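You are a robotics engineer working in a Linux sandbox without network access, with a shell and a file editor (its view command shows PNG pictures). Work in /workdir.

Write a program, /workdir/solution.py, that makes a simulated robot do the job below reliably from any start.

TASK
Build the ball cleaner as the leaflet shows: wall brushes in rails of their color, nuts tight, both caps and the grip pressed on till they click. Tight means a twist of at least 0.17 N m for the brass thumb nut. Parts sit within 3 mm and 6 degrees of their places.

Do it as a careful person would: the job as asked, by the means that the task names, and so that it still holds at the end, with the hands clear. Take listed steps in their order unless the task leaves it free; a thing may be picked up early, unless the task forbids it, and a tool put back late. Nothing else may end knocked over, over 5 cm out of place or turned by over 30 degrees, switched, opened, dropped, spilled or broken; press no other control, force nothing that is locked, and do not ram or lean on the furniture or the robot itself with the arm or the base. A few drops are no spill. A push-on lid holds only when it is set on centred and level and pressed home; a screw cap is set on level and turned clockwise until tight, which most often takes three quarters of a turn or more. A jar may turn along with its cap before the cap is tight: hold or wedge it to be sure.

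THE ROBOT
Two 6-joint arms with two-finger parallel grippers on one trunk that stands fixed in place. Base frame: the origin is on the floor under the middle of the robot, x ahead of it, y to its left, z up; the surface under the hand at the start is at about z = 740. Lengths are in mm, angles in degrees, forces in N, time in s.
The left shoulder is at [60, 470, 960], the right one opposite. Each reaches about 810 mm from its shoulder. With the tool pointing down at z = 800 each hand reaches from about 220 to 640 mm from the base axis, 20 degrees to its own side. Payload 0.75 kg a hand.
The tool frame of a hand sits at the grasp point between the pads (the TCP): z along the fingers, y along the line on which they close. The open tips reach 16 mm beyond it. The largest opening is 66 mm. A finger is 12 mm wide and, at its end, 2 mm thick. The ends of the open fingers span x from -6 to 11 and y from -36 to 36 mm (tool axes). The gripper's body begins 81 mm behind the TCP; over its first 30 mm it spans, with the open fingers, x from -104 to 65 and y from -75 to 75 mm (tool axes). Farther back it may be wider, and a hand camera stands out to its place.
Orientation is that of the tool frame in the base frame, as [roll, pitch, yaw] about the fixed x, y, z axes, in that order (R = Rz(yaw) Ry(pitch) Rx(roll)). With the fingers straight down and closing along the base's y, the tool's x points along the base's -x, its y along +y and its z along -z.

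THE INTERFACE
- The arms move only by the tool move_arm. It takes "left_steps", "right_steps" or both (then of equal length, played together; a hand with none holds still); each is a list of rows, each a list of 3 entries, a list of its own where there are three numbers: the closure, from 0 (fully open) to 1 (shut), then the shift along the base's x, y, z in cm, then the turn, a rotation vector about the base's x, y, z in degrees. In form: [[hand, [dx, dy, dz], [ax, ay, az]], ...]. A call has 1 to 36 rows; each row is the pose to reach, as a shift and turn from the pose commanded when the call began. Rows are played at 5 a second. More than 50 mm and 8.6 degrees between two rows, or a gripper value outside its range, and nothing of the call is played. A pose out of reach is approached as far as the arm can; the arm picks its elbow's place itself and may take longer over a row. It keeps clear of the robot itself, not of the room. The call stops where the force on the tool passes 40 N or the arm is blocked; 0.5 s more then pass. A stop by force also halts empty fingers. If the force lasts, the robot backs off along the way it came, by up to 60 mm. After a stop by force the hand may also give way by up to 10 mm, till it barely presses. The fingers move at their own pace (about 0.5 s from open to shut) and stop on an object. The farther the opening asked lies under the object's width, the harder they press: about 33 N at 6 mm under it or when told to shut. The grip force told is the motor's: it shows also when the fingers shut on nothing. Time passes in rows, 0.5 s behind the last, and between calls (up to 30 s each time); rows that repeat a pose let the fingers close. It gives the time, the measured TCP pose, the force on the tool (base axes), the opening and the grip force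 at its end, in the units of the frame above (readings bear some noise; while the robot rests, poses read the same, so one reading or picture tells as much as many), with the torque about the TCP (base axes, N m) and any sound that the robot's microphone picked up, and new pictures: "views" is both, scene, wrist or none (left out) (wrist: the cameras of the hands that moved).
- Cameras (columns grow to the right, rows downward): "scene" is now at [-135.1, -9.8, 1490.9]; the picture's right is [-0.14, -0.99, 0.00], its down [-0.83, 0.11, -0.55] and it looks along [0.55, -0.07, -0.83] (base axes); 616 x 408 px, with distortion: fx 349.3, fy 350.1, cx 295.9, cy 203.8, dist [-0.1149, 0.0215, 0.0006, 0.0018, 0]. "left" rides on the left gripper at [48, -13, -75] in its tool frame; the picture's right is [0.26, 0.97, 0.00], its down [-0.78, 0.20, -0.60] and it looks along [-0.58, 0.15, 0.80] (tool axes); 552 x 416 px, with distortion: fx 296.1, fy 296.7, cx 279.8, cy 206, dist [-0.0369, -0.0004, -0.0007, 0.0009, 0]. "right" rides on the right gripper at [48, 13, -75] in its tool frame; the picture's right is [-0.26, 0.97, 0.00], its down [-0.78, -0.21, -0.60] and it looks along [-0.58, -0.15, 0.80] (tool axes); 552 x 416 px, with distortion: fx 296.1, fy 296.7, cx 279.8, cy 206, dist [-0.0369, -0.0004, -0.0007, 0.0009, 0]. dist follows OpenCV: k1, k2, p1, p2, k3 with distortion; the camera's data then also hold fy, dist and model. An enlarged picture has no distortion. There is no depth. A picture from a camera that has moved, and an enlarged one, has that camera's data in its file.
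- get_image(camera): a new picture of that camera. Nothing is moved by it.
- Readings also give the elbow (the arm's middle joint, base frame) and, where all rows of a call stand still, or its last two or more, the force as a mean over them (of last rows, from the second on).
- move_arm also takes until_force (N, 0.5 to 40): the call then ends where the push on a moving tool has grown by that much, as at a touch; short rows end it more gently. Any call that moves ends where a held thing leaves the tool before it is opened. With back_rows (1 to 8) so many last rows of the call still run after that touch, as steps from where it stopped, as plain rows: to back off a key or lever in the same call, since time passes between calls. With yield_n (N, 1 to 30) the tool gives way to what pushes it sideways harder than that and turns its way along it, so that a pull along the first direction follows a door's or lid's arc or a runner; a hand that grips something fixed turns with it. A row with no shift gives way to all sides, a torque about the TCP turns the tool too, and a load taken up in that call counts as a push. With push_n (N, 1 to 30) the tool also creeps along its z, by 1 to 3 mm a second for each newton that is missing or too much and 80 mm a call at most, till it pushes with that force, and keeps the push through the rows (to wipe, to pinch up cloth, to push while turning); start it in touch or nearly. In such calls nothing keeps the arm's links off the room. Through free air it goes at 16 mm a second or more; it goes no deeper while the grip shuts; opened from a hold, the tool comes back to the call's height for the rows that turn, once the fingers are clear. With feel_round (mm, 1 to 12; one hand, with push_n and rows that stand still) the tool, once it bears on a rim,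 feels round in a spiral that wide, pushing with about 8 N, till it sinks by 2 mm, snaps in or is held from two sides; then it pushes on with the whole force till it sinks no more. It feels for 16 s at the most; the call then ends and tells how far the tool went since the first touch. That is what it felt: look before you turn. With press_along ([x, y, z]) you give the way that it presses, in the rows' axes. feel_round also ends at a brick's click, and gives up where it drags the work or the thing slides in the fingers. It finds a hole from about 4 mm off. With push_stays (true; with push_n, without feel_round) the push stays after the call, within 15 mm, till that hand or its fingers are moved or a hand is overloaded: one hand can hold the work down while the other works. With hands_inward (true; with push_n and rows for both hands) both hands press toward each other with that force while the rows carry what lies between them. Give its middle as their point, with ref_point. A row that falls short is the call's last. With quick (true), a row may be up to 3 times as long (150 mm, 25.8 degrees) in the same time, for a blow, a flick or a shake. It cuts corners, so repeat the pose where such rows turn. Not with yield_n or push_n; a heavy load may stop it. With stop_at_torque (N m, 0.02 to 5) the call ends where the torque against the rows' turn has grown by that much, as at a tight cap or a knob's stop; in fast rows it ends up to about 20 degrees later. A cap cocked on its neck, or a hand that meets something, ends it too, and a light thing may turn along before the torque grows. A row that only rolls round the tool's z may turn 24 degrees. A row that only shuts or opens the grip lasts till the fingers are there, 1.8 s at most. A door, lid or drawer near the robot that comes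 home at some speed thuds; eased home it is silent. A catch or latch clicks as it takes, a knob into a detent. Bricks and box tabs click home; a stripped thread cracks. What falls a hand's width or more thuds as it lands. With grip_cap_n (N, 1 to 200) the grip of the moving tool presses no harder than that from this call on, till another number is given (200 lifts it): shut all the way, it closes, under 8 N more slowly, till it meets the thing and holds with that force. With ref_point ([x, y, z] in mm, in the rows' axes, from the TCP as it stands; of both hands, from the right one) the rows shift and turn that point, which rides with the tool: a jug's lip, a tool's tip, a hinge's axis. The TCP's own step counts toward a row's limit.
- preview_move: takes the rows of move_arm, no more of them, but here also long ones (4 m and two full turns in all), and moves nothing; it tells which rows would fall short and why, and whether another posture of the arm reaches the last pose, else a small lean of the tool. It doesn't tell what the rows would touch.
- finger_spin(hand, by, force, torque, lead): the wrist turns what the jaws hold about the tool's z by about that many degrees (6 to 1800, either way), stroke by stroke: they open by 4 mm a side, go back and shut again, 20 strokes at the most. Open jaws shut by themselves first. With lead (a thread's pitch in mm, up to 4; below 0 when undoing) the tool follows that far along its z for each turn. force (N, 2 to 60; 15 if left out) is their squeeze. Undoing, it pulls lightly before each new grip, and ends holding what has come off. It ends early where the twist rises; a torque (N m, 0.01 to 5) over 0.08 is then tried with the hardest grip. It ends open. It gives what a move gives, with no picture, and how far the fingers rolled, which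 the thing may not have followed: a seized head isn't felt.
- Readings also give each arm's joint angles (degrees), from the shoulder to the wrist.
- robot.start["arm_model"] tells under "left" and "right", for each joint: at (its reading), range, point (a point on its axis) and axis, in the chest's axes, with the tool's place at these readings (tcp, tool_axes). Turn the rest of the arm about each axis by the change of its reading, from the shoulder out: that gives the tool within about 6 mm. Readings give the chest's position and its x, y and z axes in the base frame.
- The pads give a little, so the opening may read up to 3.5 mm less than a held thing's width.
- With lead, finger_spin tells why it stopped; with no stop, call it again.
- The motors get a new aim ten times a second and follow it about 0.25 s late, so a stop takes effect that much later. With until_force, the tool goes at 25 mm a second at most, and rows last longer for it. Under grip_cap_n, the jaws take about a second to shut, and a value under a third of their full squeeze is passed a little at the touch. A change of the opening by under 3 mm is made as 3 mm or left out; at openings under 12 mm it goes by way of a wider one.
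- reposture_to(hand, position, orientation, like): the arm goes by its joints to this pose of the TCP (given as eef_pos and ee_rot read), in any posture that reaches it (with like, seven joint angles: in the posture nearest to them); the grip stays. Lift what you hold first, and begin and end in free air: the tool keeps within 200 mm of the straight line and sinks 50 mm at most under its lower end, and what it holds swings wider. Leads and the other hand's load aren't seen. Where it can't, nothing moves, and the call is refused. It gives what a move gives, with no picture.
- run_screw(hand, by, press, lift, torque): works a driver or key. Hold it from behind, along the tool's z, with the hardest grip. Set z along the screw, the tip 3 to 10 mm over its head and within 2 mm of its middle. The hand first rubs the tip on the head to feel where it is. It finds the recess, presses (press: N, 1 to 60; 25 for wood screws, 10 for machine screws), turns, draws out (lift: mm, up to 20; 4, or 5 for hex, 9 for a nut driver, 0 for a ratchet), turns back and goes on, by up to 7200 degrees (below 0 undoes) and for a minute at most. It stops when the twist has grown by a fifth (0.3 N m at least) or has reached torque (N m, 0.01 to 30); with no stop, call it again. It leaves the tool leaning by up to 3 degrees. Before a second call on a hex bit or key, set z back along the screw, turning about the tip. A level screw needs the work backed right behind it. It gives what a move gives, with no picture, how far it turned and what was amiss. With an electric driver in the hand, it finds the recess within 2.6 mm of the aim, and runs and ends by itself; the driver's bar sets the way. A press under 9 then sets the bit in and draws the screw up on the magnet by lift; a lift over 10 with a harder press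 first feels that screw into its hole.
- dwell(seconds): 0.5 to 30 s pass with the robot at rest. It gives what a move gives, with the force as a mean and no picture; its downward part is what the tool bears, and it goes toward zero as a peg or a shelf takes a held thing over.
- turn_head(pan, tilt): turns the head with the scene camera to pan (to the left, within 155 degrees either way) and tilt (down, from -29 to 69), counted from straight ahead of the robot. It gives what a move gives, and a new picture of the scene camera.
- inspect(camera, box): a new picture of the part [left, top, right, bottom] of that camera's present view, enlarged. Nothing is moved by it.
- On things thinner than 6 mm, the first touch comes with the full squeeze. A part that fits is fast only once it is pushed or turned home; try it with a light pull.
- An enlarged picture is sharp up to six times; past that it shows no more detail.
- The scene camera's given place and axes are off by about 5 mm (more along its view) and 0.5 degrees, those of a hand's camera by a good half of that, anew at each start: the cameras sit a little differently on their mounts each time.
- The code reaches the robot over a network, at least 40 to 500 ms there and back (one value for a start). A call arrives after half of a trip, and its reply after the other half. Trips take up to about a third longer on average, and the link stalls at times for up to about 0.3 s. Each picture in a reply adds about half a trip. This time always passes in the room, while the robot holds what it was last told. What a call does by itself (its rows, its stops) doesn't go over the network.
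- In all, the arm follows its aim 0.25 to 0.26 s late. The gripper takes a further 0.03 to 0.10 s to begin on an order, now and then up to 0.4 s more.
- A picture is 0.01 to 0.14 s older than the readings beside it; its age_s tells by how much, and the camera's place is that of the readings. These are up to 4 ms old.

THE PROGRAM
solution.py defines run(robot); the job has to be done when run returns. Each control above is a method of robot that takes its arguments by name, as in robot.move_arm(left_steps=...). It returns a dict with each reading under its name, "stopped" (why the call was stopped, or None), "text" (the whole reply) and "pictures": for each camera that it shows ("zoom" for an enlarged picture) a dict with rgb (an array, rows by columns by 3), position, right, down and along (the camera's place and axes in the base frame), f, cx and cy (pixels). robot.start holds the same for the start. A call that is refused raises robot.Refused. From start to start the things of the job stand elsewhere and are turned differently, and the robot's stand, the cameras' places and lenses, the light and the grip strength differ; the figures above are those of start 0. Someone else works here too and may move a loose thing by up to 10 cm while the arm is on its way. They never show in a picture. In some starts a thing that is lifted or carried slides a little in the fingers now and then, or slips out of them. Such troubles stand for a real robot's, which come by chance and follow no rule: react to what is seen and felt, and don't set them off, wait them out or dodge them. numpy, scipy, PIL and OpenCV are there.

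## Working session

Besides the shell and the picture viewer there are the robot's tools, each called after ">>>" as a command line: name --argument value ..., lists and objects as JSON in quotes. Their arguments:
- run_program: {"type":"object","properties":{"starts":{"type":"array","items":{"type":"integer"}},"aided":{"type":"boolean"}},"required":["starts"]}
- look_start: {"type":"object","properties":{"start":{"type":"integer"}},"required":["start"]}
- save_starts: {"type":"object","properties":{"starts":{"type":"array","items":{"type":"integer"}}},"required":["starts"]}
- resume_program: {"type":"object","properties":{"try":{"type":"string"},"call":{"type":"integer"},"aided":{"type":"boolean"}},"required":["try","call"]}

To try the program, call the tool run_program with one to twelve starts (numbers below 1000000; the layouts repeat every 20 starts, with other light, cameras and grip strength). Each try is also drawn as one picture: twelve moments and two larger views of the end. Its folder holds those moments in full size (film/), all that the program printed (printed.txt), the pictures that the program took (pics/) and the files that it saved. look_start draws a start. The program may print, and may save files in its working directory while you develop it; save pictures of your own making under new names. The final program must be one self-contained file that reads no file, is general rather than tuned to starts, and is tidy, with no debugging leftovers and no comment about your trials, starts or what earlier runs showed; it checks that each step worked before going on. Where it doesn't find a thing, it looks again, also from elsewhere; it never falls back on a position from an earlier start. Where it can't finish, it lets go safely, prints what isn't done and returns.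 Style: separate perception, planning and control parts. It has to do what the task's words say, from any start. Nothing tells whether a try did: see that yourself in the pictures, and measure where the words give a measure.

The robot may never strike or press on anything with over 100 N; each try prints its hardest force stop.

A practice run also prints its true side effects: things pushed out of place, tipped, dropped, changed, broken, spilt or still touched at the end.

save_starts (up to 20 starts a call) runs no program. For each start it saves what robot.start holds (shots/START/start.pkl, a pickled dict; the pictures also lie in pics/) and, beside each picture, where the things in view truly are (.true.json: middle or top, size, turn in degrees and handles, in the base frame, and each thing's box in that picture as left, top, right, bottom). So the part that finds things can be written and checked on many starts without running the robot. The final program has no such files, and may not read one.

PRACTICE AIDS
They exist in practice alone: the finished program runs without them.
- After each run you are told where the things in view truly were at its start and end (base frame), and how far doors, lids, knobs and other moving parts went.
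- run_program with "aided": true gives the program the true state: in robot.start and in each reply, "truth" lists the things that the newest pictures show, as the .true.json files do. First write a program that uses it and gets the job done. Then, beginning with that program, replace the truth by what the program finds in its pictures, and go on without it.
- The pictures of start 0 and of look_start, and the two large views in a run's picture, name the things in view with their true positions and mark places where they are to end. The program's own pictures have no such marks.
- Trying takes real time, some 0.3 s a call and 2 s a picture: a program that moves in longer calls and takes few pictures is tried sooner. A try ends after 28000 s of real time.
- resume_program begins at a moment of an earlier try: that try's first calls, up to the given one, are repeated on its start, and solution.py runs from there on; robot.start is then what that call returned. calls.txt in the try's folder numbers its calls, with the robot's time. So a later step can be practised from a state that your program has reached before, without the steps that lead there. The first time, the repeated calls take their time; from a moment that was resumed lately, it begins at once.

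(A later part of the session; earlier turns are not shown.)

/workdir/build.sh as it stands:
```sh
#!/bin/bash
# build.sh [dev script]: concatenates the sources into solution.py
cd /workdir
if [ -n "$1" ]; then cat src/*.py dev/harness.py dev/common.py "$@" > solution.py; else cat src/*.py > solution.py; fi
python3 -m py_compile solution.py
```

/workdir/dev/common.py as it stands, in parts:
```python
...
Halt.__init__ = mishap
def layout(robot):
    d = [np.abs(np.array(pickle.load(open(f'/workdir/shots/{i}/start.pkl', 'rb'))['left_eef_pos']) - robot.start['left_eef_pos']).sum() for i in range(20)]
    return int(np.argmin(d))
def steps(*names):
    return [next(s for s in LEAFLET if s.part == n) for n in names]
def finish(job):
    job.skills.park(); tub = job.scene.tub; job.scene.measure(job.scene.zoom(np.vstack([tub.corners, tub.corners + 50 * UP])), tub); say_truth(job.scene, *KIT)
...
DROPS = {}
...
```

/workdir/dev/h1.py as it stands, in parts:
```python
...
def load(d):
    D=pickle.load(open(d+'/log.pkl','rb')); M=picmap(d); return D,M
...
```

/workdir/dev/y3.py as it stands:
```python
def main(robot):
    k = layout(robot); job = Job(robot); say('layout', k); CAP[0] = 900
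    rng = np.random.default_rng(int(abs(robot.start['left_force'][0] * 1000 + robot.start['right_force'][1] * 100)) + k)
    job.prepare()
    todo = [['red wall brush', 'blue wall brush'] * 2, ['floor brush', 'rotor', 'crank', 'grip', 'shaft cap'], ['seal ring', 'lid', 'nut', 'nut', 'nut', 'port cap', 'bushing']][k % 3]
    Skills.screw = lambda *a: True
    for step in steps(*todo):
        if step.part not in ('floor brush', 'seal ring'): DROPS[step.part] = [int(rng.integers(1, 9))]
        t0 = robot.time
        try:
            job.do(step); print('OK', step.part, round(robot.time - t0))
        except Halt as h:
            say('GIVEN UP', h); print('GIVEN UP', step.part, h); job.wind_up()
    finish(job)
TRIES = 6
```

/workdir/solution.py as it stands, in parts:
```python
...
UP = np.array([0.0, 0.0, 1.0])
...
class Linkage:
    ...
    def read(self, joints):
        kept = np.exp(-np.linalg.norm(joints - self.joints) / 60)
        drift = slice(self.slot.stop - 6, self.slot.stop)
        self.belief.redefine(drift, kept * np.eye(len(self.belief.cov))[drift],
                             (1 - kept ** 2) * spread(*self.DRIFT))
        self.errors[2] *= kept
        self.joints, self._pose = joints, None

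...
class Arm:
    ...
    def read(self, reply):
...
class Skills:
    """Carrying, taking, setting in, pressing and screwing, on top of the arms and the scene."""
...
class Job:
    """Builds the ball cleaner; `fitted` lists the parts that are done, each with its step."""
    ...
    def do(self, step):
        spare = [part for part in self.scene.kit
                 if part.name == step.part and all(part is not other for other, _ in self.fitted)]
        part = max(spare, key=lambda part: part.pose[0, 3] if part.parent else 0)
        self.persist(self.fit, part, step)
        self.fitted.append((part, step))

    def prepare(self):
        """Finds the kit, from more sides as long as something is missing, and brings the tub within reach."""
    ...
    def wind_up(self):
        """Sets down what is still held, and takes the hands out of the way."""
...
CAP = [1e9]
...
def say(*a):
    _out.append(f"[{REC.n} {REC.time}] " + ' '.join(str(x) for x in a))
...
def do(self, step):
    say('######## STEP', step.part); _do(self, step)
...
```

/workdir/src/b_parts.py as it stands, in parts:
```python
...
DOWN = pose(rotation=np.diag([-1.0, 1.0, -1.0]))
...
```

```bash
cd /workdir && python3 - <<'EOF'
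s=open('dev/common.py').read()
a=s.index('def layout(robot):'); b=s.index('def steps(')
s=s[:a]+'''def layout(robot):
    import glob
    tub = lambda things: np.array([t['centre'] for t in things if 'tub' in t['name']][0])
    return int(np.argmin([np.abs(tub(json.load(open(glob.glob(f'/workdir/shots/{i}/pics/*scene.true.json')[0]))['things']) - tub(robot.start['truth'])).sum() for i in range(20)]))
'''+s[b:]
open('dev/common.py','w').write(s)
open('dev/y3.py','w').write('''def main(robot):
    k = layout(robot); job = Job(robot); say('layout', k); CAP[0] = 1000
    rng = np.random.default_rng(int(abs(robot.start['left_force'][0] * 1000 + robot.start['right_force'][1] * 100)) + k)
    job.prepare()
    todo = [['red wall brush', 'blue wall brush', 'red wall brush'], ['floor brush', 'rotor', 'crank', 'grip', 'shaft cap'], ['seal ring', 'lid', 'nut', 'nut', 'port cap', 'bushing']][k % 3]
    Skills.screw = lambda *a: True
    for step in steps(*todo):
        if step.part not in ('floor brush', 'seal ring', 'lid'): DROPS[step.part] = [int(rng.integers(3, 10))]
        t0 = robot.time; say('######## STEP', step.part)
        try:
            job.do(step); print('OK', step.part, round(robot.time - t0))
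        except Halt as h:
            say('GIVEN UP', h); print('GIVEN UP', step.part, h); job.wind_up()
    finish(job)
TRIES = 5
''')
EOF
./build.sh dev/y3.py; grep -c "/workdir/shots" solution.py
```

```text
1
```

>>> run_program --starts '[140,141,142,143,144,145,146,147,148,149,150,152]' --aided true

```text
start 140: the program ran to its end; ended at 632 s after 262 calls; force stops 0; side effects: none; picture: runs/032_start140/film.png
truly, at the start (base frame, mm): ball cleaner tub middle [515.0, 11.0, 791.0], turned -94.0 degrees; round floor brush middle [605.0, 362.0, 761.0], turned -90.0 degrees; red wall brush middle [460.0, 185.0, 779.0], turned -90.0 degrees; red wall brush middle [600.0, 185.0, 779.0], turned -90.0 degrees; blue wall brush middle [530.0, 185.0, 779.0], turned -90.0 degrees; blue wall brush middle [670.0, 185.0, 779.0], turned -90.0 degrees; paddle rotor middle [473.0, 291.0, 793.0], turned -30.0 degrees; seal ring middle [615.0, 362.0, 763.0], turned -90.0 degrees; teal bushing middle [472.0, 405.0, 758.0], turned -90.0 degrees; ball cleaner lid middle [615.0, -342.0, 769.0], turned -90.0 degrees; crank arm middle [465.0, -275.0, 767.0], turned -90.0 degrees; brass thumb nut middle [675.0, -155.0, 757.0], turned -90.0 degrees; brass thumb nut middle [610.0, -155.0, 757.0], turned -90.0 degrees; brass thumb nut middle [545.0, -155.0, 757.0], turned -90.0 degrees; green port cap middle [472.0, -168.0, 755.0], turned -90.0 degrees; black shaft cap middle [530.0, -218.0, 757.0], turned -90.0 degrees
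truly, at the end (base frame, mm): ball cleaner tub middle [290.0, -38.0, 791.0], turned -87.0 degrees; round floor brush middle [604.0, 362.0, 761.0], turned -90.0 degrees; red wall brush middle [346.0, 94.0, 748.0], turned -45.0 degrees; red wall brush middle [331.0, -77.0, 786.0], turned -132.0 degrees; blue wall brush middle [528.0, 186.0, 779.0], turned -90.0 degrees; blue wall brush middle [249.0, -81.0, 786.0], turned 139.0 degrees; paddle rotor middle [472.0, 292.0, 793.0], turned -30.0 degrees; seal ring middle [614.0, 362.0, 763.0], turned -90.0 degrees; teal bushing middle [471.0, 406.0, 758.0], turned -90.0 degrees; ball cleaner lid middle [615.0, -342.0, 769.0], turned -90.0 degrees; crank arm middle [465.0, -275.0, 767.0], turned -90.0 degrees; brass thumb nut middle [675.0, -155.0, 757.0], turned -90.0 degrees; brass thumb nut middle [610.0, -155.0, 757.0], turned -90.0 degrees; brass thumb nut middle [545.0, -155.0, 757.0], turned -90.0 degrees; green port cap middle [472.0, -168.0, 755.0], turned -90.0 degrees; black shaft cap middle [530.0, -218.0, 757.0], turned -90.0 degrees
Trouble: the red wall brush was let go.
OK red wall brush 255
Trouble: the blue wall brush was let go.
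OK blue wall brush 57
Trouble: the red wall brush was let go.
Trouble: no hand can bring the red wall brush to its place.
Trouble: no hand can bring the red wall brush to its place.
Trouble: no hand can bring the red wall brush to its place.
Trouble: no hand can bring the red wall brush to its place.
GIVEN UP red wall brush no hand can bring the red wall brush to its place

start 141: the program ran to its end; ended at 1004 s after 437 calls; force stops 0; side effects: none; picture: runs/032_start141/film.png
truly, at the start (base frame, mm): ball cleaner tub middle [493.0, 20.0, 791.0], turned -96.0 degrees; round floor brush middle [605.0, 362.0, 761.0], turned -90.0 degrees; red wall brush middle [460.0, 185.0, 779.0], turned -90.0 degrees; red wall brush middle [600.0, 185.0, 779.0], turned -90.0 degrees; blue wall brush middle [530.0, 185.0, 779.0], turned -90.0 degrees; blue wall brush middle [670.0, 185.0, 779.0], turned -90.0 degrees; paddle rotor middle [473.0, 291.0, 793.0], turned -30.0 degrees; seal ring middle [615.0, 362.0, 763.0], turned -90.0 degrees; teal bushing middle [472.0, 405.0, 758.0], turned -90.0 degrees; ball cleaner lid middle [615.0, -342.0, 769.0], turned -90.0 degrees; crank arm middle [465.0, -275.0, 767.0], turned -90.0 degrees; brass thumb nut middle [675.0, -155.0, 757.0], turned -90.0 degrees; brass thumb nut middle [610.0, -155.0, 757.0], turned -90.0 degrees; brass thumb nut middle [545.0, -155.0, 757.0], turned -90.0 degrees; green port cap middle [472.0, -168.0, 755.0], turned -90.0 degrees; black shaft cap middle [530.0, -218.0, 757.0], turned -90.0 degrees
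truly, at the end (base frame, mm): ball cleaner tub middle [283.0, -34.0, 791.0], turned -88.0 degrees; round floor brush middle [281.0, -34.0, 768.0], turned -127.0 degrees; red wall brush middle [460.0, 185.0, 779.0], turned -90.0 degrees; red wall brush middle [600.0, 185.0, 779.0], turned -90.0 degrees; blue wall brush middle [530.0, 185.0, 779.0], turned -90.0 degrees; blue wall brush middle [670.0, 185.0, 779.0], turned -90.0 degrees; paddle rotor middle [271.0, -35.0, 824.0], turned -88.0 degrees; seal ring middle [615.0, 362.0, 763.0], turned -90.0 degrees; teal bushing middle [472.0, 405.0, 758.0], turned -90.0 degrees; ball cleaner lid middle [615.0, -343.0, 769.0], turned -90.0 degrees; crank arm middle [387.0, -162.0, 758.0], turned -89.0 degrees; brass thumb nut middle [674.0, -155.0, 757.0], turned -90.0 degrees; brass thumb nut middle [609.0, -155.0, 757.0], turned -90.0 degrees; brass thumb nut middle [544.0, -155.0, 757.0], turned -90.0 degrees; green port cap middle [471.0, -169.0, 755.0], turned -90.0 degrees; black shaft cap middle [487.0, -163.0, 770.0], turned -81.0 degrees
OK floor brush 57
Trouble: the rotor was let go.
OK rotor 89
Trouble: the crank was let go.
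Trouble: no hand can bring the crank to its place.
Trouble: no hand can bring the crank to its place.
Trouble: the crank is not where it was.
Trouble: the crank is not where it was.
GIVEN UP crank the crank is not where it was
Trouble: the crank is not in sight.
Trouble: the crank is not in sight.
Trouble: the crank is not in sight.
Trouble: the crank is not in sight.
Trouble: the crank is not in sight.
GIVEN UP grip the crank is not in sight
Trouble: the shaft cap was let go.
Trouble: no hand can bring the shaft cap to its place.
Trouble: no hand can bring the shaft cap to its place.
Trouble: no hand can bring the shaft cap to its place.

start 142: the program ran to its end; ended at 505 s after 322 calls; force stops 0; side effects: none; picture: runs/032_start142/film.png
truly, at the start (base frame, mm): ball cleaner tub middle [500.0, -2.0, 791.0], turned -90.0 degrees; round floor brush middle [589.0, 373.0, 761.0], turned -88.0 degrees; red wall brush middle [448.0, 192.0, 779.0], turned -88.0 degrees; red wall brush middle [588.0, 196.0, 779.0], turned -88.0 degrees; blue wall brush middle [518.0, 194.0, 779.0], turned -88.0 degrees; blue wall brush middle [658.0, 198.0, 779.0], turned -88.0 degrees; paddle rotor middle [458.0, 299.0, 793.0], turned -28.0 degrees; seal ring middle [599.0, 373.0, 763.0], turned -88.0 degrees; teal bushing middle [455.0, 413.0, 758.0], turned -88.0 degrees; ball cleaner lid middle [615.0, -342.0, 769.0], turned -90.0 degrees; crank arm middle [465.0, -274.0, 767.0], turned -90.0 degrees; brass thumb nut middle [675.0, -155.0, 757.0], turned -90.0 degrees; brass thumb nut middle [610.0, -155.0, 757.0], turned -90.0 degrees; brass thumb nut middle [545.0, -155.0, 757.0], turned -90.0 degrees; green port cap middle [472.0, -168.0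, 755.0], turned -90.0 degrees; black shaft cap middle [530.0, -218.0, 757.0], turned -90.0 degrees
truly, at the end (base frame, mm): ball cleaner tub middle [300.0, -38.0, 791.0], turned -84.0 degrees; round floor brush middle [589.0, 373.0, 761.0], turned -88.0 degrees; red wall brush middle [448.0, 192.0, 779.0], turned -88.0 degrees; red wall brush middle [588.0, 196.0, 779.0], turned -88.0 degrees; blue wall brush middle [518.0, 194.0, 779.0], turned -88.0 degrees; blue wall brush middle [658.0, 198.0, 779.0], turned -88.0 degrees; paddle rotor middle [458.0, 299.0, 793.0], turned -28.0 degrees; seal ring middle [308.0, -38.0, 820.0], turned -84.0 degrees; teal bushing middle [297.0, -38.0, 832.0], turned 47.0 degrees; ball cleaner lid middle [308.0, -38.0, 831.0], turned -84.0 degrees; crank arm middle [463.0, -275.0, 767.0], turned -90.0 degrees; brass thumb nut middle [385.0, -30.0, 843.0], turned -101.0 degrees; brass thumb nut middle [276.0, -124.0, 843.0], turned -135.0 degrees; brass thumb nut middle [543.0, -155.0, 757.0], turned -90.0 degrees; green port cap middle [252.0, -43.0, 839.0], turned -64.0 degrees; black shaft cap middle [528.0, -218.0, 757.0], turned -90.0 degrees
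OK seal ring 29
OK lid 36
Trouble: the nut was let go.
OK nut 57
Trouble: the nut was let go.
Trouble: something is in the way.
OK nut 71
Trouble: the port cap was let go.
OK port cap 62
Trouble: the bushing was let go.
OK bushing 159

start 143: the program ran to its end; ended at 739 s after 333 calls; force stops 0; side effects: none; picture: runs/032_start143/film.png
truly, at the start (base frame, mm): ball cleaner tub middle [478.0, 12.0, 791.0], turned -92.0 degrees; round floor brush middle [602.0, 363.0, 761.0], turned -90.0 degrees; red wall brush middle [458.0, 186.0, 779.0], turned -90.0 degrees; red wall brush middle [598.0, 186.0, 779.0], turned -90.0 degrees; blue wall brush middle [528.0, 186.0, 779.0], turned -90.0 degrees; blue wall brush middle [668.0, 187.0, 779.0], turned -90.0 degrees; paddle rotor middle [470.0, 292.0, 793.0], turned -30.0 degrees; seal ring middle [612.0, 363.0, 763.0], turned -90.0 degrees; teal bushing middle [469.0, 406.0, 758.0], turned -90.0 degrees; ball cleaner lid middle [615.0, -342.0, 769.0], turned -90.0 degrees; crank arm middle [465.0, -274.0, 767.0], turned -90.0 degrees; brass thumb nut middle [675.0, -155.0, 757.0], turned -90.0 degrees; brass thumb nut middle [610.0, -155.0, 757.0], turned -90.0 degrees; brass thumb nut middle [545.0, -155.0, 757.0], turned -90.0 degrees; green port cap middle [472.0, -168.0, 755.0], turned -90.0 degrees; black shaft cap middle [530.0, -218.0, 757.0], turned -90.0 degrees
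truly, at the end (base frame, mm): ball cleaner tub middle [300.0, -46.0, 791.0], turned -86.0 degrees; round floor brush middle [602.0, 364.0, 761.0], turned -89.0 degrees; red wall brush middle [484.0, -89.0, 748.0], turned 179.0 degrees; red wall brush middle [341.0, -84.0, 786.0], turned 49.0 degrees; blue wall brush middle [528.0, 186.0, 779.0], turned -89.0 degrees; blue wall brush middle [287.0, 114.0, 748.0], turned 89.0 degrees; paddle rotor middle [466.0, 300.0, 793.0], turned -84.0 degrees; seal ring middle [613.0, 363.0, 763.0], turned -90.0 degrees; teal bushing middle [469.0, 406.0, 758.0], turned -90.0 degrees; ball cleaner lid middle [615.0, -342.0, 769.0], turned -90.0 degrees; crank arm middle [465.0, -274.0, 767.0], turned -90.0 degrees; brass thumb nut middle [675.0, -155.0, 757.0], turned -90.0 degrees; brass thumb nut middle [610.0, -155.0, 757.0], turned -90.0 degrees; brass thumb nut middle [545.0, -155.0, 757.0], turned -90.0 degrees; green port cap middle [472.0, -168.0, 755.0], turned -90.0 degrees; black shaft cap middle [530.0, -218.0, 757.0], turned -90.0 degrees
Trouble: the red wall brush was let go.
OK red wall brush 109
Trouble: the blue wall brush was let go.
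Trouble: a move was stopped: out of reach.
Trouble: a move was stopped: out of reach.
Trouble: a move was stopped: out of reach.
Trouble: a move was stopped: out of reach.
GIVEN UP blue wall brush a move was stopped: out of reach
Trouble: the red wall brush was let go.
Trouble: the red wall brush is not where it was.
Trouble: the red wall brush is not where it was.
Trouble: the red wall brush is not where it was.
Trouble: the red wall brush is not where it was.
GIVEN UP red wall brush the red wall brush is not where it was

start 144: the program ran to its end; ended at 1028 s after 389 calls; force stops 0; side effects: none; picture: runs/032_start144/film.png
truly, at the start (base frame, mm): ball cleaner tub middle [488.0, -1.0, 791.0], turned -93.0 degrees; round floor brush middle [598.0, 347.0, 761.0], turned -91.0 degrees; red wall brush middle [451.0, 172.0, 779.0], turned -91.0 degrees; red wall brush middle [591.0, 170.0, 779.0], turned -91.0 degrees; blue wall brush middle [521.0, 171.0, 779.0], turned -91.0 degrees; blue wall brush middle [661.0, 169.0, 779.0], turned -91.0 degrees; paddle rotor middle [465.0, 278.0, 793.0], turned -31.0 degrees; seal ring middle [608.0, 347.0, 763.0], turned -91.0 degrees; teal bushing middle [466.0, 392.0, 758.0], turned -91.0 degrees; ball cleaner lid middle [615.0, -342.0, 769.0], turned -90.0 degrees; crank arm middle [465.0, -275.0, 767.0], turned -90.0 degrees; brass thumb nut middle [675.0, -155.0, 757.0], turned -90.0 degrees; brass thumb nut middle [610.0, -155.0, 757.0], turned -90.0 degrees; brass thumb nut middle [545.0, -155.0, 757.0], turned -90.0 degrees; green port cap middle [472.0, -168.0, 755.0], turned -90.0 degrees; black shaft cap middle [530.0, -218.0, 757.0], turned -90.0 degrees
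truly, at the end (base frame, mm): ball cleaner tub middle [288.0, -35.0, 791.0], turned -86.0 degrees; round floor brush middle [276.0, -58.0, 795.0], turned -135.0 degrees; red wall brush middle [451.0, 172.0, 779.0], turned -91.0 degrees; red wall brush middle [591.0, 170.0, 779.0], turned -91.0 degrees; blue wall brush middle [521.0, 171.0, 779.0], turned -91.0 degrees; blue wall brush middle [661.0, 169.0, 779.0], turned -91.0 degrees; paddle rotor middle [245.0, -93.0, 821.0], turned -63.0 degrees; seal ring middle [608.0, 347.0, 763.0], turned -91.0 degrees; teal bushing middle [466.0, 392.0, 758.0], turned -91.0 degrees; ball cleaner lid middle [615.0, -342.0, 769.0], turned -90.0 degrees; crank arm middle [465.0, -275.0, 767.0], turned -90.0 degrees; brass thumb nut middle [675.0, -155.0, 757.0], turned -90.0 degrees; brass thumb nut middle [610.0, -155.0, 757.0], turned -90.0 degrees; brass thumb nut middle [545.0, -155.0, 757.0], turned -90.0 degrees; green port cap middle [472.0, -168.0, 755.0], turned -90.0 degrees; black shaft cap middle [530.0, -218.0, 757.0], turned -90.0 degrees
Trouble: the floor brush slipped out of the fingers.
GIVEN UP floor brush the floor brush is nowhere to be seen
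Trouble: the rotor was let go.
Trouble: the rotor slipped out of the fingers.
Trouble: no hand can bring the rotor to its place.

start 145: the program ran to its end; ended at 519 s after 352 calls; force stops 0; side effects: none; picture: runs/032_start145/film.png
truly, at the start (base frame, mm): ball cleaner tub middle [509.0, -1.0, 791.0], turned -93.0 degrees; round floor brush middle [605.0, 362.0, 761.0], turned -90.0 degrees; red wall brush middle [460.0, 185.0, 779.0], turned -90.0 degrees; red wall brush middle [600.0, 185.0, 779.0], turned -90.0 degrees; blue wall brush middle [530.0, 185.0, 779.0], turned -90.0 degrees; blue wall brush middle [670.0, 185.0, 779.0], turned -90.0 degrees; paddle rotor middle [473.0, 291.0, 793.0], turned -30.0 degrees; seal ring middle [615.0, 362.0, 763.0], turned -90.0 degrees; teal bushing middle [472.0, 405.0, 758.0], turned -90.0 degrees; ball cleaner lid middle [615.0, -342.0, 769.0], turned -90.0 degrees; crank arm middle [465.0, -275.0, 767.0], turned -90.0 degrees; brass thumb nut middle [675.0, -155.0, 757.0], turned -90.0 degrees; brass thumb nut middle [610.0, -155.0, 757.0], turned -90.0 degrees; brass thumb nut middle [545.0, -155.0, 757.0], turned -90.0 degrees; green port cap middle [472.0, -168.0, 755.0], turned -90.0 degrees; black shaft cap middle [530.0, -218.0, 757.0], turned -90.0 degrees
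truly, at the end (base frame, mm): ball cleaner tub middle [288.0, -37.0, 791.0], turned -87.0 degrees; round floor brush middle [605.0, 362.0, 761.0], turned -90.0 degrees; red wall brush middle [460.0, 185.0, 779.0], turned -90.0 degrees; red wall brush middle [600.0, 185.0, 779.0], turned -90.0 degrees; blue wall brush middle [530.0, 185.0, 779.0], turned -90.0 degrees; blue wall brush middle [670.0, 185.0, 779.0], turned -90.0 degrees; paddle rotor middle [473.0, 291.0, 793.0], turned -30.0 degrees; seal ring middle [296.0, -36.0, 820.0], turned -87.0 degrees; teal bushing middle [284.0, -38.0, 832.0], turned -129.0 degrees; ball cleaner lid middle [295.0, -37.0, 831.0], turned -87.0 degrees; crank arm middle [463.0, -275.0, 767.0], turned -90.0 degrees; brass thumb nut middle [374.0, -32.0, 843.0], turned -110.0 degrees; brass thumb nut middle [260.0, -121.0, 843.0], turned -9.0 degrees; brass thumb nut middle [544.0, -156.0, 757.0], turned -90.0 degrees; green port cap middle [239.0, -40.0, 839.0], turned -67.0 degrees; black shaft cap middle [528.0, -218.0, 757.0], turned -90.0 degrees
OK seal ring 29
OK lid 92
Trouble: the nut was let go.
OK nut 82
Trouble: the nut was let go.
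Trouble: the nut is not where it was.
OK nut 75
Trouble: the port cap was let go.
OK port cap 65
Trouble: the bushing was let go.
OK bushing 73

start 146: the program ran to its end; ended at 624 s after 270 calls; force stops 0; side effects: none; picture: runs/032_start146/film.png
truly, at the start (base frame, mm): ball cleaner tub middle [519.0, 9.0, 791.0], turned -90.0 degrees; round floor brush middle [605.0, 362.0, 761.0], turned -90.0 degrees; red wall brush middle [460.0, 185.0, 779.0], turned -90.0 degrees; red wall brush middle [600.0, 185.0, 779.0], turned -90.0 degrees; blue wall brush middle [530.0, 185.0, 779.0], turned -90.0 degrees; blue wall brush middle [670.0, 185.0, 779.0], turned -90.0 degrees; paddle rotor middle [473.0, 291.0, 793.0], turned -30.0 degrees; seal ring middle [615.0, 362.0, 763.0], turned -90.0 degrees; teal bushing middle [472.0, 405.0, 758.0], turned -90.0 degrees; ball cleaner lid middle [615.0, -342.0, 769.0], turned -90.0 degrees; crank arm middle [465.0, -274.0, 767.0], turned -90.0 degrees; brass thumb nut middle [675.0, -155.0, 757.0], turned -90.0 degrees; brass thumb nut middle [610.0, -155.0, 757.0], turned -90.0 degrees; brass thumb nut middle [545.0, -155.0, 757.0], turned -90.0 degrees; green port cap middle [472.0, -168.0, 755.0], turned -90.0 degrees; black shaft cap middle [530.0, -218.0, 757.0], turned -90.0 degrees
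truly, at the end (base frame, mm): ball cleaner tub middle [287.0, -34.0, 791.0], turned -86.0 degrees; round floor brush middle [604.0, 362.0, 761.0], turned -90.0 degrees; red wall brush middle [353.0, 197.0, 748.0], turned -16.0 degrees; red wall brush middle [328.0, -71.0, 786.0], turned -131.0 degrees; blue wall brush middle [529.0, 185.0, 779.0], turned -90.0 degrees; blue wall brush middle [322.0, 10.0, 786.0], turned 139.0 degrees; paddle rotor middle [472.0, 292.0, 793.0], turned -26.0 degrees; seal ring middle [614.0, 362.0, 763.0], turned -90.0 degrees; teal bushing middle [471.0, 406.0, 758.0], turned -90.0 degrees; ball cleaner lid middle [615.0, -342.0, 769.0], turned -90.0 degrees; crank arm middle [465.0, -274.0, 767.0], turned -90.0 degrees; brass thumb nut middle [675.0, -155.0, 757.0], turned -90.0 degrees; brass thumb nut middle [610.0, -155.0, 757.0], turned -90.0 degrees; brass thumb nut middle [545.0, -155.0, 757.0], turned -90.0 degrees; green port cap middle [472.0, -168.0, 755.0], turned -90.0 degrees; black shaft cap middle [530.0, -218.0, 757.0], turned -90.0 degrees
Trouble: the red wall brush was let go.
OK red wall brush 158
Trouble: the blue wall brush was let go.
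Trouble: no hand can bring the blue wall brush to its place.
OK blue wall brush 103
Trouble: the red wall brush was let go.
Trouble: no hand can bring the red wall brush to its place.
Trouble: no hand can bring the red wall brush to its place.
Trouble: no hand can bring the red wall brush to its place.
Trouble: no hand can bring the red wall brush to its place.
GIVEN UP red wall brush no hand can bring the red wall brush to its place

start 147: the program ran to its end; ended at 753 s after 357 calls; force stops 0; side effects: none; picture: runs/032_start147/film.png
truly, at the start (base frame, mm): ball cleaner tub middle [519.0, 3.0, 791.0], turned -82.0 degrees; round floor brush middle [605.0, 362.0, 761.0], turned -90.0 degrees; red wall brush middle [460.0, 185.0, 779.0], turned -90.0 degrees; red wall brush middle [600.0, 185.0, 779.0], turned -90.0 degrees; blue wall brush middle [530.0, 185.0, 779.0], turned -90.0 degrees; blue wall brush middle [670.0, 185.0, 779.0], turned -90.0 degrees; paddle rotor middle [473.0, 291.0, 793.0], turned -30.0 degrees; seal ring middle [615.0, 362.0, 763.0], turned -90.0 degrees; teal bushing middle [472.0, 405.0, 758.0], turned -90.0 degrees; ball cleaner lid middle [615.0, -342.0, 769.0], turned -90.0 degrees; crank arm middle [465.0, -274.0, 767.0], turned -90.0 degrees; brass thumb nut middle [675.0, -155.0, 757.0], turned -90.0 degrees; brass thumb nut middle [610.0, -155.0, 757.0], turned -90.0 degrees; brass thumb nut middle [545.0, -155.0, 757.0], turned -90.0 degrees; green port cap middle [472.0, -168.0, 755.0], turned -90.0 degrees; black shaft cap middle [530.0, -218.0, 757.0], turned -90.0 degrees
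truly, at the end (base frame, mm): ball cleaner tub middle [281.0, -36.0, 791.0], turned -86.0 degrees; round floor brush middle [278.0, -36.0, 768.0], turned -144.0 degrees; red wall brush middle [459.0, 185.0, 779.0], turned -90.0 degrees; red wall brush middle [600.0, 185.0, 779.0], turned -90.0 degrees; blue wall brush middle [530.0, 185.0, 779.0], turned -90.0 degrees; blue wall brush middle [670.0, 185.0, 779.0], turned -90.0 degrees; paddle rotor middle [268.0, -37.0, 824.0], turned -86.0 degrees; seal ring middle [615.0, 362.0, 763.0], turned -90.0 degrees; teal bushing middle [472.0, 405.0, 758.0], turned -90.0 degrees; ball cleaner lid middle [615.0, -342.0, 769.0], turned -90.0 degrees; crank arm middle [408.0, -167.0, 758.0], turned -94.0 degrees; brass thumb nut middle [675.0, -155.0, 757.0], turned -90.0 degrees; brass thumb nut middle [610.0, -155.0, 757.0], turned -90.0 degrees; brass thumb nut middle [545.0, -155.0, 757.0], turned -90.0 degrees; green port cap middle [472.0, -168.0, 755.0], turned -90.0 degrees; black shaft cap middle [279.0, -36.0, 868.0], turned -49.0 degrees
OK floor brush 44
Trouble: the rotor was let go.
Trouble: the rotor does not sit right.
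Trouble: the rotor is not where it was.
OK rotor 323
Trouble: the crank was let go.
Trouble: no hand can bring the crank to its place.
Trouble: no hand can bring the crank to its place.
Trouble: the fingers missed the crank.
Trouble: the crank is not where it was.
GIVEN UP crank the crank is not where it was
Trouble: the crank is not in sight.
Trouble: the crank is not in sight.
Trouble: the crank is not in sight.
Trouble: the crank is not in sight.
Trouble: the crank is not in sight.
GIVEN UP grip the crank is not in sight
Trouble: the shaft cap was let go.
OK shaft cap 73

start 148: the program ran to its end; ended at 808 s after 623 calls; force stops 0; side effects: none; picture: runs/032_start148/film.png
truly, at the start (base frame, mm): ball cleaner tub middle [530.0, 9.0, 791.0], turned -89.0 degrees; round floor brush middle [605.0, 362.0, 761.0], turned -90.0 degrees; red wall brush middle [460.0, 185.0, 779.0], turned -90.0 degrees; red wall brush middle [600.0, 185.0, 779.0], turned -90.0 degrees; blue wall brush middle [530.0, 185.0, 779.0], turned -90.0 degrees; blue wall brush middle [670.0, 185.0, 779.0], turned -90.0 degrees; paddle rotor middle [473.0, 291.0, 793.0], turned -30.0 degrees; seal ring middle [615.0, 362.0, 763.0], turned -90.0 degrees; teal bushing middle [472.0, 405.0, 758.0], turned -90.0 degrees; ball cleaner lid middle [615.0, -342.0, 769.0], turned -90.0 degrees; crank arm middle [465.0, -275.0, 767.0], turned -90.0 degrees; brass thumb nut middle [675.0, -155.0, 757.0], turned -90.0 degrees; brass thumb nut middle [610.0, -155.0, 757.0], turned -90.0 degrees; brass thumb nut middle [545.0, -155.0, 757.0], turned -90.0 degrees; green port cap middle [472.0, -168.0, 755.0], turned -90.0 degrees; black shaft cap middle [530.0, -218.0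, 757.0], turned -90.0 degrees
truly, at the end (base frame, mm): ball cleaner tub middle [292.0, -35.0, 791.0], turned -81.0 degrees; round floor brush middle [606.0, 360.0, 761.0], turned -90.0 degrees; red wall brush middle [462.0, 182.0, 779.0], turned -90.0 degrees; red wall brush middle [601.0, 183.0, 779.0], turned -90.0 degrees; blue wall brush middle [531.0, 183.0, 779.0], turned -90.0 degrees; blue wall brush middle [671.0, 184.0, 779.0], turned -90.0 degrees; paddle rotor middle [472.0, 289.0, 793.0], turned -41.0 degrees; seal ring middle [301.0, -33.0, 820.0], turned -81.0 degrees; teal bushing middle [291.0, -35.0, 832.0], turned 164.0 degrees; ball cleaner lid middle [301.0, -33.0, 831.0], turned -81.0 degrees; crank arm middle [463.0, -276.0, 767.0], turned -90.0 degrees; brass thumb nut middle [273.0, -121.0, 837.0], turned -128.0 degrees; brass thumb nut middle [437.0, -94.0, 752.0], turned 15.0 degrees; brass thumb nut middle [543.0, -156.0, 757.0], turned -90.0 degrees; green port cap middle [245.0, -42.0, 839.0], turned -15.0 degrees; black shaft cap middle [528.0, -219.0, 757.0], turned -90.0 degrees
OK seal ring 30
OK lid 30
Trouble: the nut was let go.
Trouble: no hand can bring the nut to its place.
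Trouble: no hand can bring the nut to its place.
Trouble: no hand can bring the nut to its place.
OK nut 91
Trouble: the nut was let go.
Trouble: the nut does not sit right.
Trouble: the nut slipped out of the fingers.
Trouble: the nut does not sit right.
Trouble: the nut does not sit right.
GIVEN UP nut the nut does not sit right
Trouble: the port cap was let go.
OK port cap 65
Trouble: the bushing was let go.
OK bushing 65

start 149: the program ran to its end; ended at 423 s after 211 calls; force stops 0; side effects: none; picture: runs/032_start149/film.png
truly, at the start (base frame, mm): ball cleaner tub middle [479.0, 21.0, 791.0], turned -90.0 degrees; round floor brush middle [605.0, 362.0, 761.0], turned -90.0 degrees; red wall brush middle [460.0, 185.0, 779.0], turned -90.0 degrees; red wall brush middle [600.0, 185.0, 779.0], turned -90.0 degrees; blue wall brush middle [530.0, 185.0, 779.0], turned -90.0 degrees; blue wall brush middle [670.0, 185.0, 779.0], turned -90.0 degrees; paddle rotor middle [473.0, 291.0, 793.0], turned -30.0 degrees; seal ring middle [615.0, 362.0, 763.0], turned -90.0 degrees; teal bushing middle [472.0, 405.0, 758.0], turned -90.0 degrees; ball cleaner lid middle [615.0, -342.0, 769.0], turned -90.0 degrees; crank arm middle [465.0, -275.0, 767.0], turned -90.0 degrees; brass thumb nut middle [675.0, -155.0, 757.0], turned -90.0 degrees; brass thumb nut middle [610.0, -155.0, 757.0], turned -90.0 degrees; brass thumb nut middle [545.0, -155.0, 757.0], turned -90.0 degrees; green port cap middle [472.0, -168.0, 755.0], turned -90.0 degrees; black shaft cap middle [530.0, -218.0, 757.0], turned -90.0 degrees
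truly, at the end (base frame, mm): ball cleaner tub middle [301.0, -41.0, 791.0], turned -87.0 degrees; round floor brush middle [605.0, 360.0, 761.0], turned -90.0 degrees; red wall brush middle [255.0, -3.0, 786.0], turned 48.0 degrees; red wall brush middle [526.0, 256.0, 757.0], turned 78.0 degrees; blue wall brush middle [529.0, 183.0, 779.0], turned -90.0 degrees; blue wall brush middle [667.0, 119.0, 753.0], turned -88.0 degrees; paddle rotor middle [473.0, 290.0, 793.0], turned -30.0 degrees; seal ring middle [615.0, 360.0, 763.0], turned -90.0 degrees; teal bushing middle [472.0, 404.0, 758.0], turned -90.0 degrees; ball cleaner lid middle [615.0, -342.0, 769.0], turned -90.0 degrees; crank arm middle [465.0, -275.0, 767.0], turned -90.0 degrees; brass thumb nut middle [675.0, -155.0, 757.0], turned -90.0 degrees; brass thumb nut middle [610.0, -155.0, 757.0], turned -90.0 degrees; brass thumb nut middle [545.0, -155.0, 757.0], turned -90.0 degrees; green port cap middle [472.0, -168.0, 755.0], turned -90.0 degrees; black shaft cap middle [530.0, -218.0, 757.0], turned -90.0 degrees
Trouble: the red wall brush was let go.
Trouble: no hand can bring the red wall brush to its place.
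Trouble: no hand can bring the red wall brush to its place.
Trouble: no hand can bring the red wall brush to its place.
Trouble: no hand can bring the red wall brush to its place.
GIVEN UP red wall brush no hand can bring the red wall brush to its place
Trouble: the blue wall brush was let go.
Trouble: the fingers missed the blue wall brush.
Trouble: no hand can bring the blue wall brush to its place.
Trouble: no hand can bring the blue wall brush to its place.
Trouble: the fingers missed the blue wall brush.
GIVEN UP blue wall brush the fingers missed the blue wall brush
Trouble: the red wall brush was let go.
OK red wall brush 80

start 150: the program ran to its end; ended at 639 s after 364 calls; force stops 0; side effects: none; picture: runs/032_start150/film.png
truly, at the start (base frame, mm): ball cleaner tub middle [543.0, 2.0, 791.0], turned -87.0 degrees; round floor brush middle [597.0, 347.0, 761.0], turned -92.0 degrees; red wall brush middle [447.0, 175.0, 779.0], turned -92.0 degrees; red wall brush middle [587.0, 171.0, 779.0], turned -92.0 degrees; blue wall brush middle [517.0, 173.0, 779.0], turned -92.0 degrees; blue wall brush middle [657.0, 169.0, 779.0], turned -92.0 degrees; paddle rotor middle [463.0, 280.0, 793.0], turned -32.0 degrees; seal ring middle [608.0, 347.0, 763.0], turned -92.0 degrees; teal bushing middle [466.0, 394.0, 758.0], turned -92.0 degrees; ball cleaner lid middle [615.0, -342.0, 769.0], turned -90.0 degrees; crank arm middle [465.0, -274.0, 767.0], turned -90.0 degrees; brass thumb nut middle [675.0, -155.0, 757.0], turned -90.0 degrees; brass thumb nut middle [610.0, -155.0, 757.0], turned -90.0 degrees; brass thumb nut middle [545.0, -155.0, 757.0], turned -90.0 degrees; green port cap middle [472.0, -168.0, 755.0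], turned -90.0 degrees; black shaft cap middle [530.0, -218.0, 757.0], turned -90.0 degrees
truly, at the end (base frame, mm): ball cleaner tub middle [297.0, -38.0, 791.0], turned -84.0 degrees; round floor brush middle [294.0, -39.0, 768.0], turned -143.0 degrees; red wall brush middle [447.0, 175.0, 779.0], turned -92.0 degrees; red wall brush middle [587.0, 171.0, 779.0], turned -92.0 degrees; blue wall brush middle [517.0, 173.0, 779.0], turned -92.0 degrees; blue wall brush middle [657.0, 169.0, 779.0], turned -92.0 degrees; paddle rotor middle [285.0, -42.0, 825.0], turned -86.0 degrees; seal ring middle [608.0, 347.0, 763.0], turned -92.0 degrees; teal bushing middle [466.0, 394.0, 758.0], turned -92.0 degrees; ball cleaner lid middle [615.0, -342.0, 769.0], turned -90.0 degrees; crank arm middle [297.0, -73.0, 864.0], turned -86.0 degrees; brass thumb nut middle [675.0, -155.0, 757.0], turned -90.0 degrees; brass thumb nut middle [610.0, -155.0, 757.0], turned -90.0 degrees; brass thumb nut middle [545.0, -155.0, 757.0], turned -90.0 degrees; green port cap middle [472.0, -168.0, 755.0], turned -90.0 degrees; black shaft cap middle [295.0, -44.0, 869.0], turned -46.0 degrees
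OK floor brush 38
Trouble: the rotor was let go.
Trouble: move_arm was refused: row 5 steps farther than a row can; nothing moved.
Trouble: the rotor is not where it was.
Trouble: the rotor slipped out of the fingers.
OK rotor 265
Trouble: the crank was let go.
OK crank 98
Trouble: the grip was let go.
OK grip 85
Trouble: the shaft cap was let go.
OK shaft cap 64

start 152: the program ran to its end; ended at 669 s after 295 calls; force stops 0; side effects: none; picture: runs/032_start152/film.png
truly, at the start (base frame, mm): ball cleaner tub middle [482.0, 1.0, 791.0], turned -84.0 degrees; round floor brush middle [594.0, 355.0, 761.0], turned -89.0 degrees; red wall brush middle [454.0, 174.0, 779.0], turned -89.0 degrees; red wall brush middle [594.0, 178.0, 779.0], turned -89.0 degrees; blue wall brush middle [524.0, 176.0, 779.0], turned -89.0 degrees; blue wall brush middle [664.0, 180.0, 779.0], turned -89.0 degrees; paddle rotor middle [464.0, 281.0, 793.0], turned -29.0 degrees; seal ring middle [605.0, 355.0, 763.0], turned -89.0 degrees; teal bushing middle [460.0, 394.0, 758.0], turned -89.0 degrees; ball cleaner lid middle [615.0, -342.0, 769.0], turned -90.0 degrees; crank arm middle [465.0, -274.0, 767.0], turned -90.0 degrees; brass thumb nut middle [675.0, -155.0, 757.0], turned -90.0 degrees; brass thumb nut middle [610.0, -155.0, 757.0], turned -90.0 degrees; brass thumb nut middle [545.0, -155.0, 757.0], turned -90.0 degrees; green port cap middle [472.0, -168.0, 755.0], turned -90.0 degrees; black shaft cap middle [530.0, -218.0, 757.0], turned -90.0 degrees
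truly, at the end (base frame, mm): ball cleaner tub middle [280.0, -43.0, 791.0], turned -82.0 degrees; round floor brush middle [593.0, 356.0, 761.0], turned -89.0 degrees; red wall brush middle [447.0, -9.0, 748.0], turned 180.0 degrees; red wall brush middle [323.0, -78.0, 786.0], turned -127.0 degrees; blue wall brush middle [522.0, 177.0, 779.0], turned -89.0 degrees; blue wall brush middle [618.0, 153.0, 758.0], turned -24.0 degrees; paddle rotor middle [463.0, 282.0, 793.0], turned -29.0 degrees; seal ring middle [604.0, 355.0, 763.0], turned -89.0 degrees; teal bushing middle [460.0, 396.0, 758.0], turned -89.0 degrees; ball cleaner lid middle [615.0, -342.0, 769.0], turned -90.0 degrees; crank arm middle [465.0, -274.0, 767.0], turned -90.0 degrees; brass thumb nut middle [675.0, -155.0, 757.0], turned -90.0 degrees; brass thumb nut middle [610.0, -155.0, 757.0], turned -90.0 degrees; brass thumb nut middle [545.0, -155.0, 757.0], turned -90.0 degrees; green port cap middle [472.0, -168.0, 755.0], turned -90.0 degrees; black shaft cap middle [530.0, -218.0, 757.0], turned -90.0 degrees
Trouble: the red wall brush was let go.
OK red wall brush 120
Trouble: the blue wall brush was let go.
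Trouble: no hand can bring the blue wall brush to its place.
Trouble: no hand can bring the blue wall brush to its place.
Trouble: no hand can bring the blue wall brush to its place.
Trouble: no hand can bring the blue wall brush to its place.
GIVEN UP blue wall brush no hand can bring the blue wall brush to its place
Trouble: the red wall brush was let go.
Trouble: the red wall brush is not where it was.
Trouble: the red wall brush is not where it was.
Trouble: the red wall brush is not where it was.
Trouble: the red wall brush is not where it was.
GIVEN UP red wall brush the red wall brush is not where it was
```

```bash
cd /workdir; cat > dev/seg.sh <<'EOF'
#!/bin/bash
# seg.sh RUN k [lines]: the k-th step of a run, in short
awk -v k=$2 '/######## STEP/{n++} n==k' runs/$1/say.txt | grep -E "STEP|DEV DROP|HUNT.*True|TRUE|APPROACH|MISHAP|SET DOWN|CONTEST|RELEASED|GIVEN|in hand|grip (left|right) 0|REALIGN True|out of reach" | sed -e "s/'size': \[[^]]*\], //; s/'name': '[a-z ]*', //; s/, 'foot_top_z.*//; s/  */ /g" | uniq | cut -c1-170 | head -${3:-30}
EOF
chmod +x dev/seg.sh; dev/seg.sh 032_start140 3 22; dev/seg.sh 032_start146 3 22; dev/seg.sh 032_start143 2 16; dev/seg.sh 032_start143 3 24
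```

```text
[182 400.9] ######## STEP red wall brush
[182 400.9] ===== APPROACH red wall brush left [-1. 0. 55.] yaw 0 lean 18 tilt 18 w 40 at [463. 190. 750.]
[188 411.0] grip left 0 -> 38.9 30.3 [-0.1 -0.8 4.9]
[190 412.4] in hand [ 1.3 -1.1 1.9 -1. -1.2 0.1]
[192 416.6] grip left 0 -> 0.0 23.0 [-3.7 3.9 0.3]
[192 416.6] DEV DROP red wall brush from [429. 154. 868.]
[192 416.6] MISHAP the red wall brush was let go
[201 421.4] TRUE {'centre': [346.0, 94.0, 748.0], 'yaw': -45.0, 'tilt': 90
[205 421.4] TRUE {'centre': [346.0, 94.0, 748.0], 'yaw': -45.0, 'tilt': 90
[205 421.4] TRUE {'centre': [331.0, -77.0, 786.0], 'yaw': -132.0, 'tilt': 1
[210 421.4] CONTEST -0.57
[210 421.4] REALIGN True
[210 421.4] HUNT red wall brush [ 292 -390] True [ 204.7 -534.8 746.2] tilt 94 15s
[210 421.4] MISHAP no hand can bring the red wall brush to its place
[222 475.8] TRUE {'centre': [346.0, 94.0, 748.0], 'yaw': -45.0, 'tilt': 90
[222 475.8] TRUE {'centre': [331.0, -77.0, 786.0], 'yaw': -132.0, 'tilt': 1
[227 475.8] CONTEST -0.59
[227 475.8] REALIGN True
[227 475.8] HUNT red wall brush [ 292 -390] True [ 202.8 -494.8 749.5] tilt 99 11s
[227 475.8] MISHAP no hand can bring the red wall brush to its place
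[239 535.5] TRUE {'centre': [346.0, 94.0, 748.0], 'yaw': -45.0, 'tilt': 90
[239 535.5] TRUE {'centre': [331.0, -77.0, 786.0], 'yaw': -132.0, 'tilt': 1
[190 347.4] ######## STEP red wall brush
[190 347.4] ===== APPROACH red wall brush left [-1. 0. 55.] yaw 0 lean 18 tilt 18 w 40 at [464. 188. 749.]
[196 369.1] grip left 0 -> 38.7 33.4 [-0.9 1.4 3.8]
[198 370.5] in hand [ 1.1 0.1 0.3 0.1 -1.5 -0. ]
[200 374.9] grip left 0 -> 0.0 25.8 [-3.6 3.6 0.5]
[200 374.9] DEV DROP red wall brush from [422. 147. 867.]
[200 374.9] MISHAP the red wall brush was let go
[209 379.9] TRUE {'centre': [353.0, 197.0, 748.0], 'yaw': -16.0, 'tilt': 90
[213 379.9] TRUE {'centre': [353.0, 197.0, 748.0], 'yaw': -16.0, 'tilt': 90
[213 379.9] TRUE {'centre': [328.0, -71.0, 786.0], 'yaw': -131.0, 'tilt': 0
[215 379.9] TRUE {'centre': [353.0, 197.0, 748.0], 'yaw': -16.0, 'tilt': 90
[219 379.9] CONTEST -1.0
[219 379.9] REALIGN True
[219 379.9] HUNT red wall brush [ 292 -390] True [ 204.9 -537.4 746.4] tilt 98 21s
[219 379.9] MISHAP no hand can bring the red wall brush to its place
[230 440.4] TRUE {'centre': [353.0, 197.0, 748.0], 'yaw': -16.0, 'tilt': 90
[230 440.4] TRUE {'centre': [328.0, -71.0, 786.0], 'yaw': -131.0, 'tilt': 0
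[232 440.4] TRUE {'centre': [353.0, 197.0, 748.0], 'yaw': -16.0, 'tilt': 90
[236 440.4] CONTEST -0.48
[236 440.4] REALIGN True
[236 440.4] HUNT red wall brush [ 292 -390] True [ 204.9 -510.5 745.2] tilt 97 23s
[236 440.4] MISHAP no hand can bring the red wall brush to its place
[103 194.4] ######## STEP blue wall brush
[103 194.4] ===== APPROACH blue wall brush left [-1. 0. 55.] yaw 0 lean 34 tilt 34 w 40 at [672. 194. 749.]
[111 206.1] grip left 0 -> 38.8 24.0 [-2.2 2.3 1. ]
[113 207.5] in hand [ 0.3 -0.1 -0.3 -0. -0.9 -0.4]
[115 211.4] grip left 0 -> 0.0 18.9 [ 8.8 -6.7 -0.5]
[115 211.4] DEV DROP blue wall brush from [605. 122. 866.]
[115 211.4] MISHAP the blue wall brush was let go
[124 217.2] TRUE {'centre': [528.0, 186.0, 779.0], 'yaw': -89.0, 'tilt': 0
[124 217.2] TRUE {'centre': [625.0, 336.0, 769.0], 'yaw': -59.0, 'tilt': 90
[139 217.2] TRUE {'centre': [528.0, 186.0, 779.0], 'yaw': -89.0, 'tilt': 0
[143 217.2] CONTEST 0.0
[143 217.2] HUNT blue wall brush [578 390] True [593.2 325.3 776.3] tilt 91 10s
[143 217.2] TRUE {'centre': [528.0, 186.0, 779.0], 'yaw': -89.0, 'tilt': 0
[143 217.2] TRUE {'centre': [625.0, 336.0, 769.0], 'yaw': -59.0, 'tilt': 90
[143 217.2] ===== APPROACH blue wall brush left [-4. 0. 6.] yaw 180 lean 90 tilt 2 w 40 at [593. 325. 776.]
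[150 312.2] CONTEST 0.0
[186 399.8] ######## STEP red wall brush
[186 399.8] ===== APPROACH red wall brush left [-1. 0. 55.] yaw 0 lean 10 tilt 10 w 40 at [461. 191. 748.]
[193 409.7] grip left 0 -> 39.1 24.0 [ 2.3 -2.3 -0.5]
[195 411.1] in hand [ 0.2 0.4 1.5 0.5 -0.8 -0.2]
[197 415.3] grip left 0 -> 0.0 18.8 [-3.9 3.6 0.1]
[197 415.3] DEV DROP red wall brush from [442. 168. 865.]
[197 415.3] MISHAP the red wall brush was let go
[206 420.1] CONTEST 0.0
[206 420.1] HUNT red wall brush [442. 168.] True [492.5 255. 760.2] tilt 89 11s
[206 420.1] TRUE {'centre': [466.0, 254.0, 757.0], 'yaw': -98.0, 'tilt': 90
[206 420.1] ===== APPROACH red wall brush left [-4. 0. 30.] yaw -100 lean 90 tilt 11 w 60 at [493. 255. 760.]
[213 458.1] CONTEST 0.0
[215 461.5] grip left 0 -> 58.9 24.4 [ 2.4 -2. 5.6]
[217 462.9] in hand [ 0.9 -0.3 0.1 -0.1 -0.4 1.3]
[217 462.9] SET DOWN red wall brush [485. 10. 752.] tilt 90
[225 486.8] RELEASED red wall brush [-0.8 0.7 -1.9 0.1 0.7 1.7]
[225 486.8] ===== APPROACH red wall brush left [-4. 0. 54.] yaw 0 lean 60 tilt 29 w 40 at [486. 8. 752.]
[230 500.4] CONTEST 0.0
[232 503.7] grip left 0 -> 39.1 23.9 [-2.9 2.1 2.8]
[234 505.2] in hand [-1. -0.8 -0.2 -0.7 0.5 -0.2]
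[234 505.2] SET DOWN red wall brush [485. -40. 740.] tilt 0
[243 526.4] MISHAP the red wall brush is not where it was
[243 526.4] RELEASED red wall brush [0. 0. 0. 0. 0. 0.]
[251 533.7] CONTEST 0.0
```

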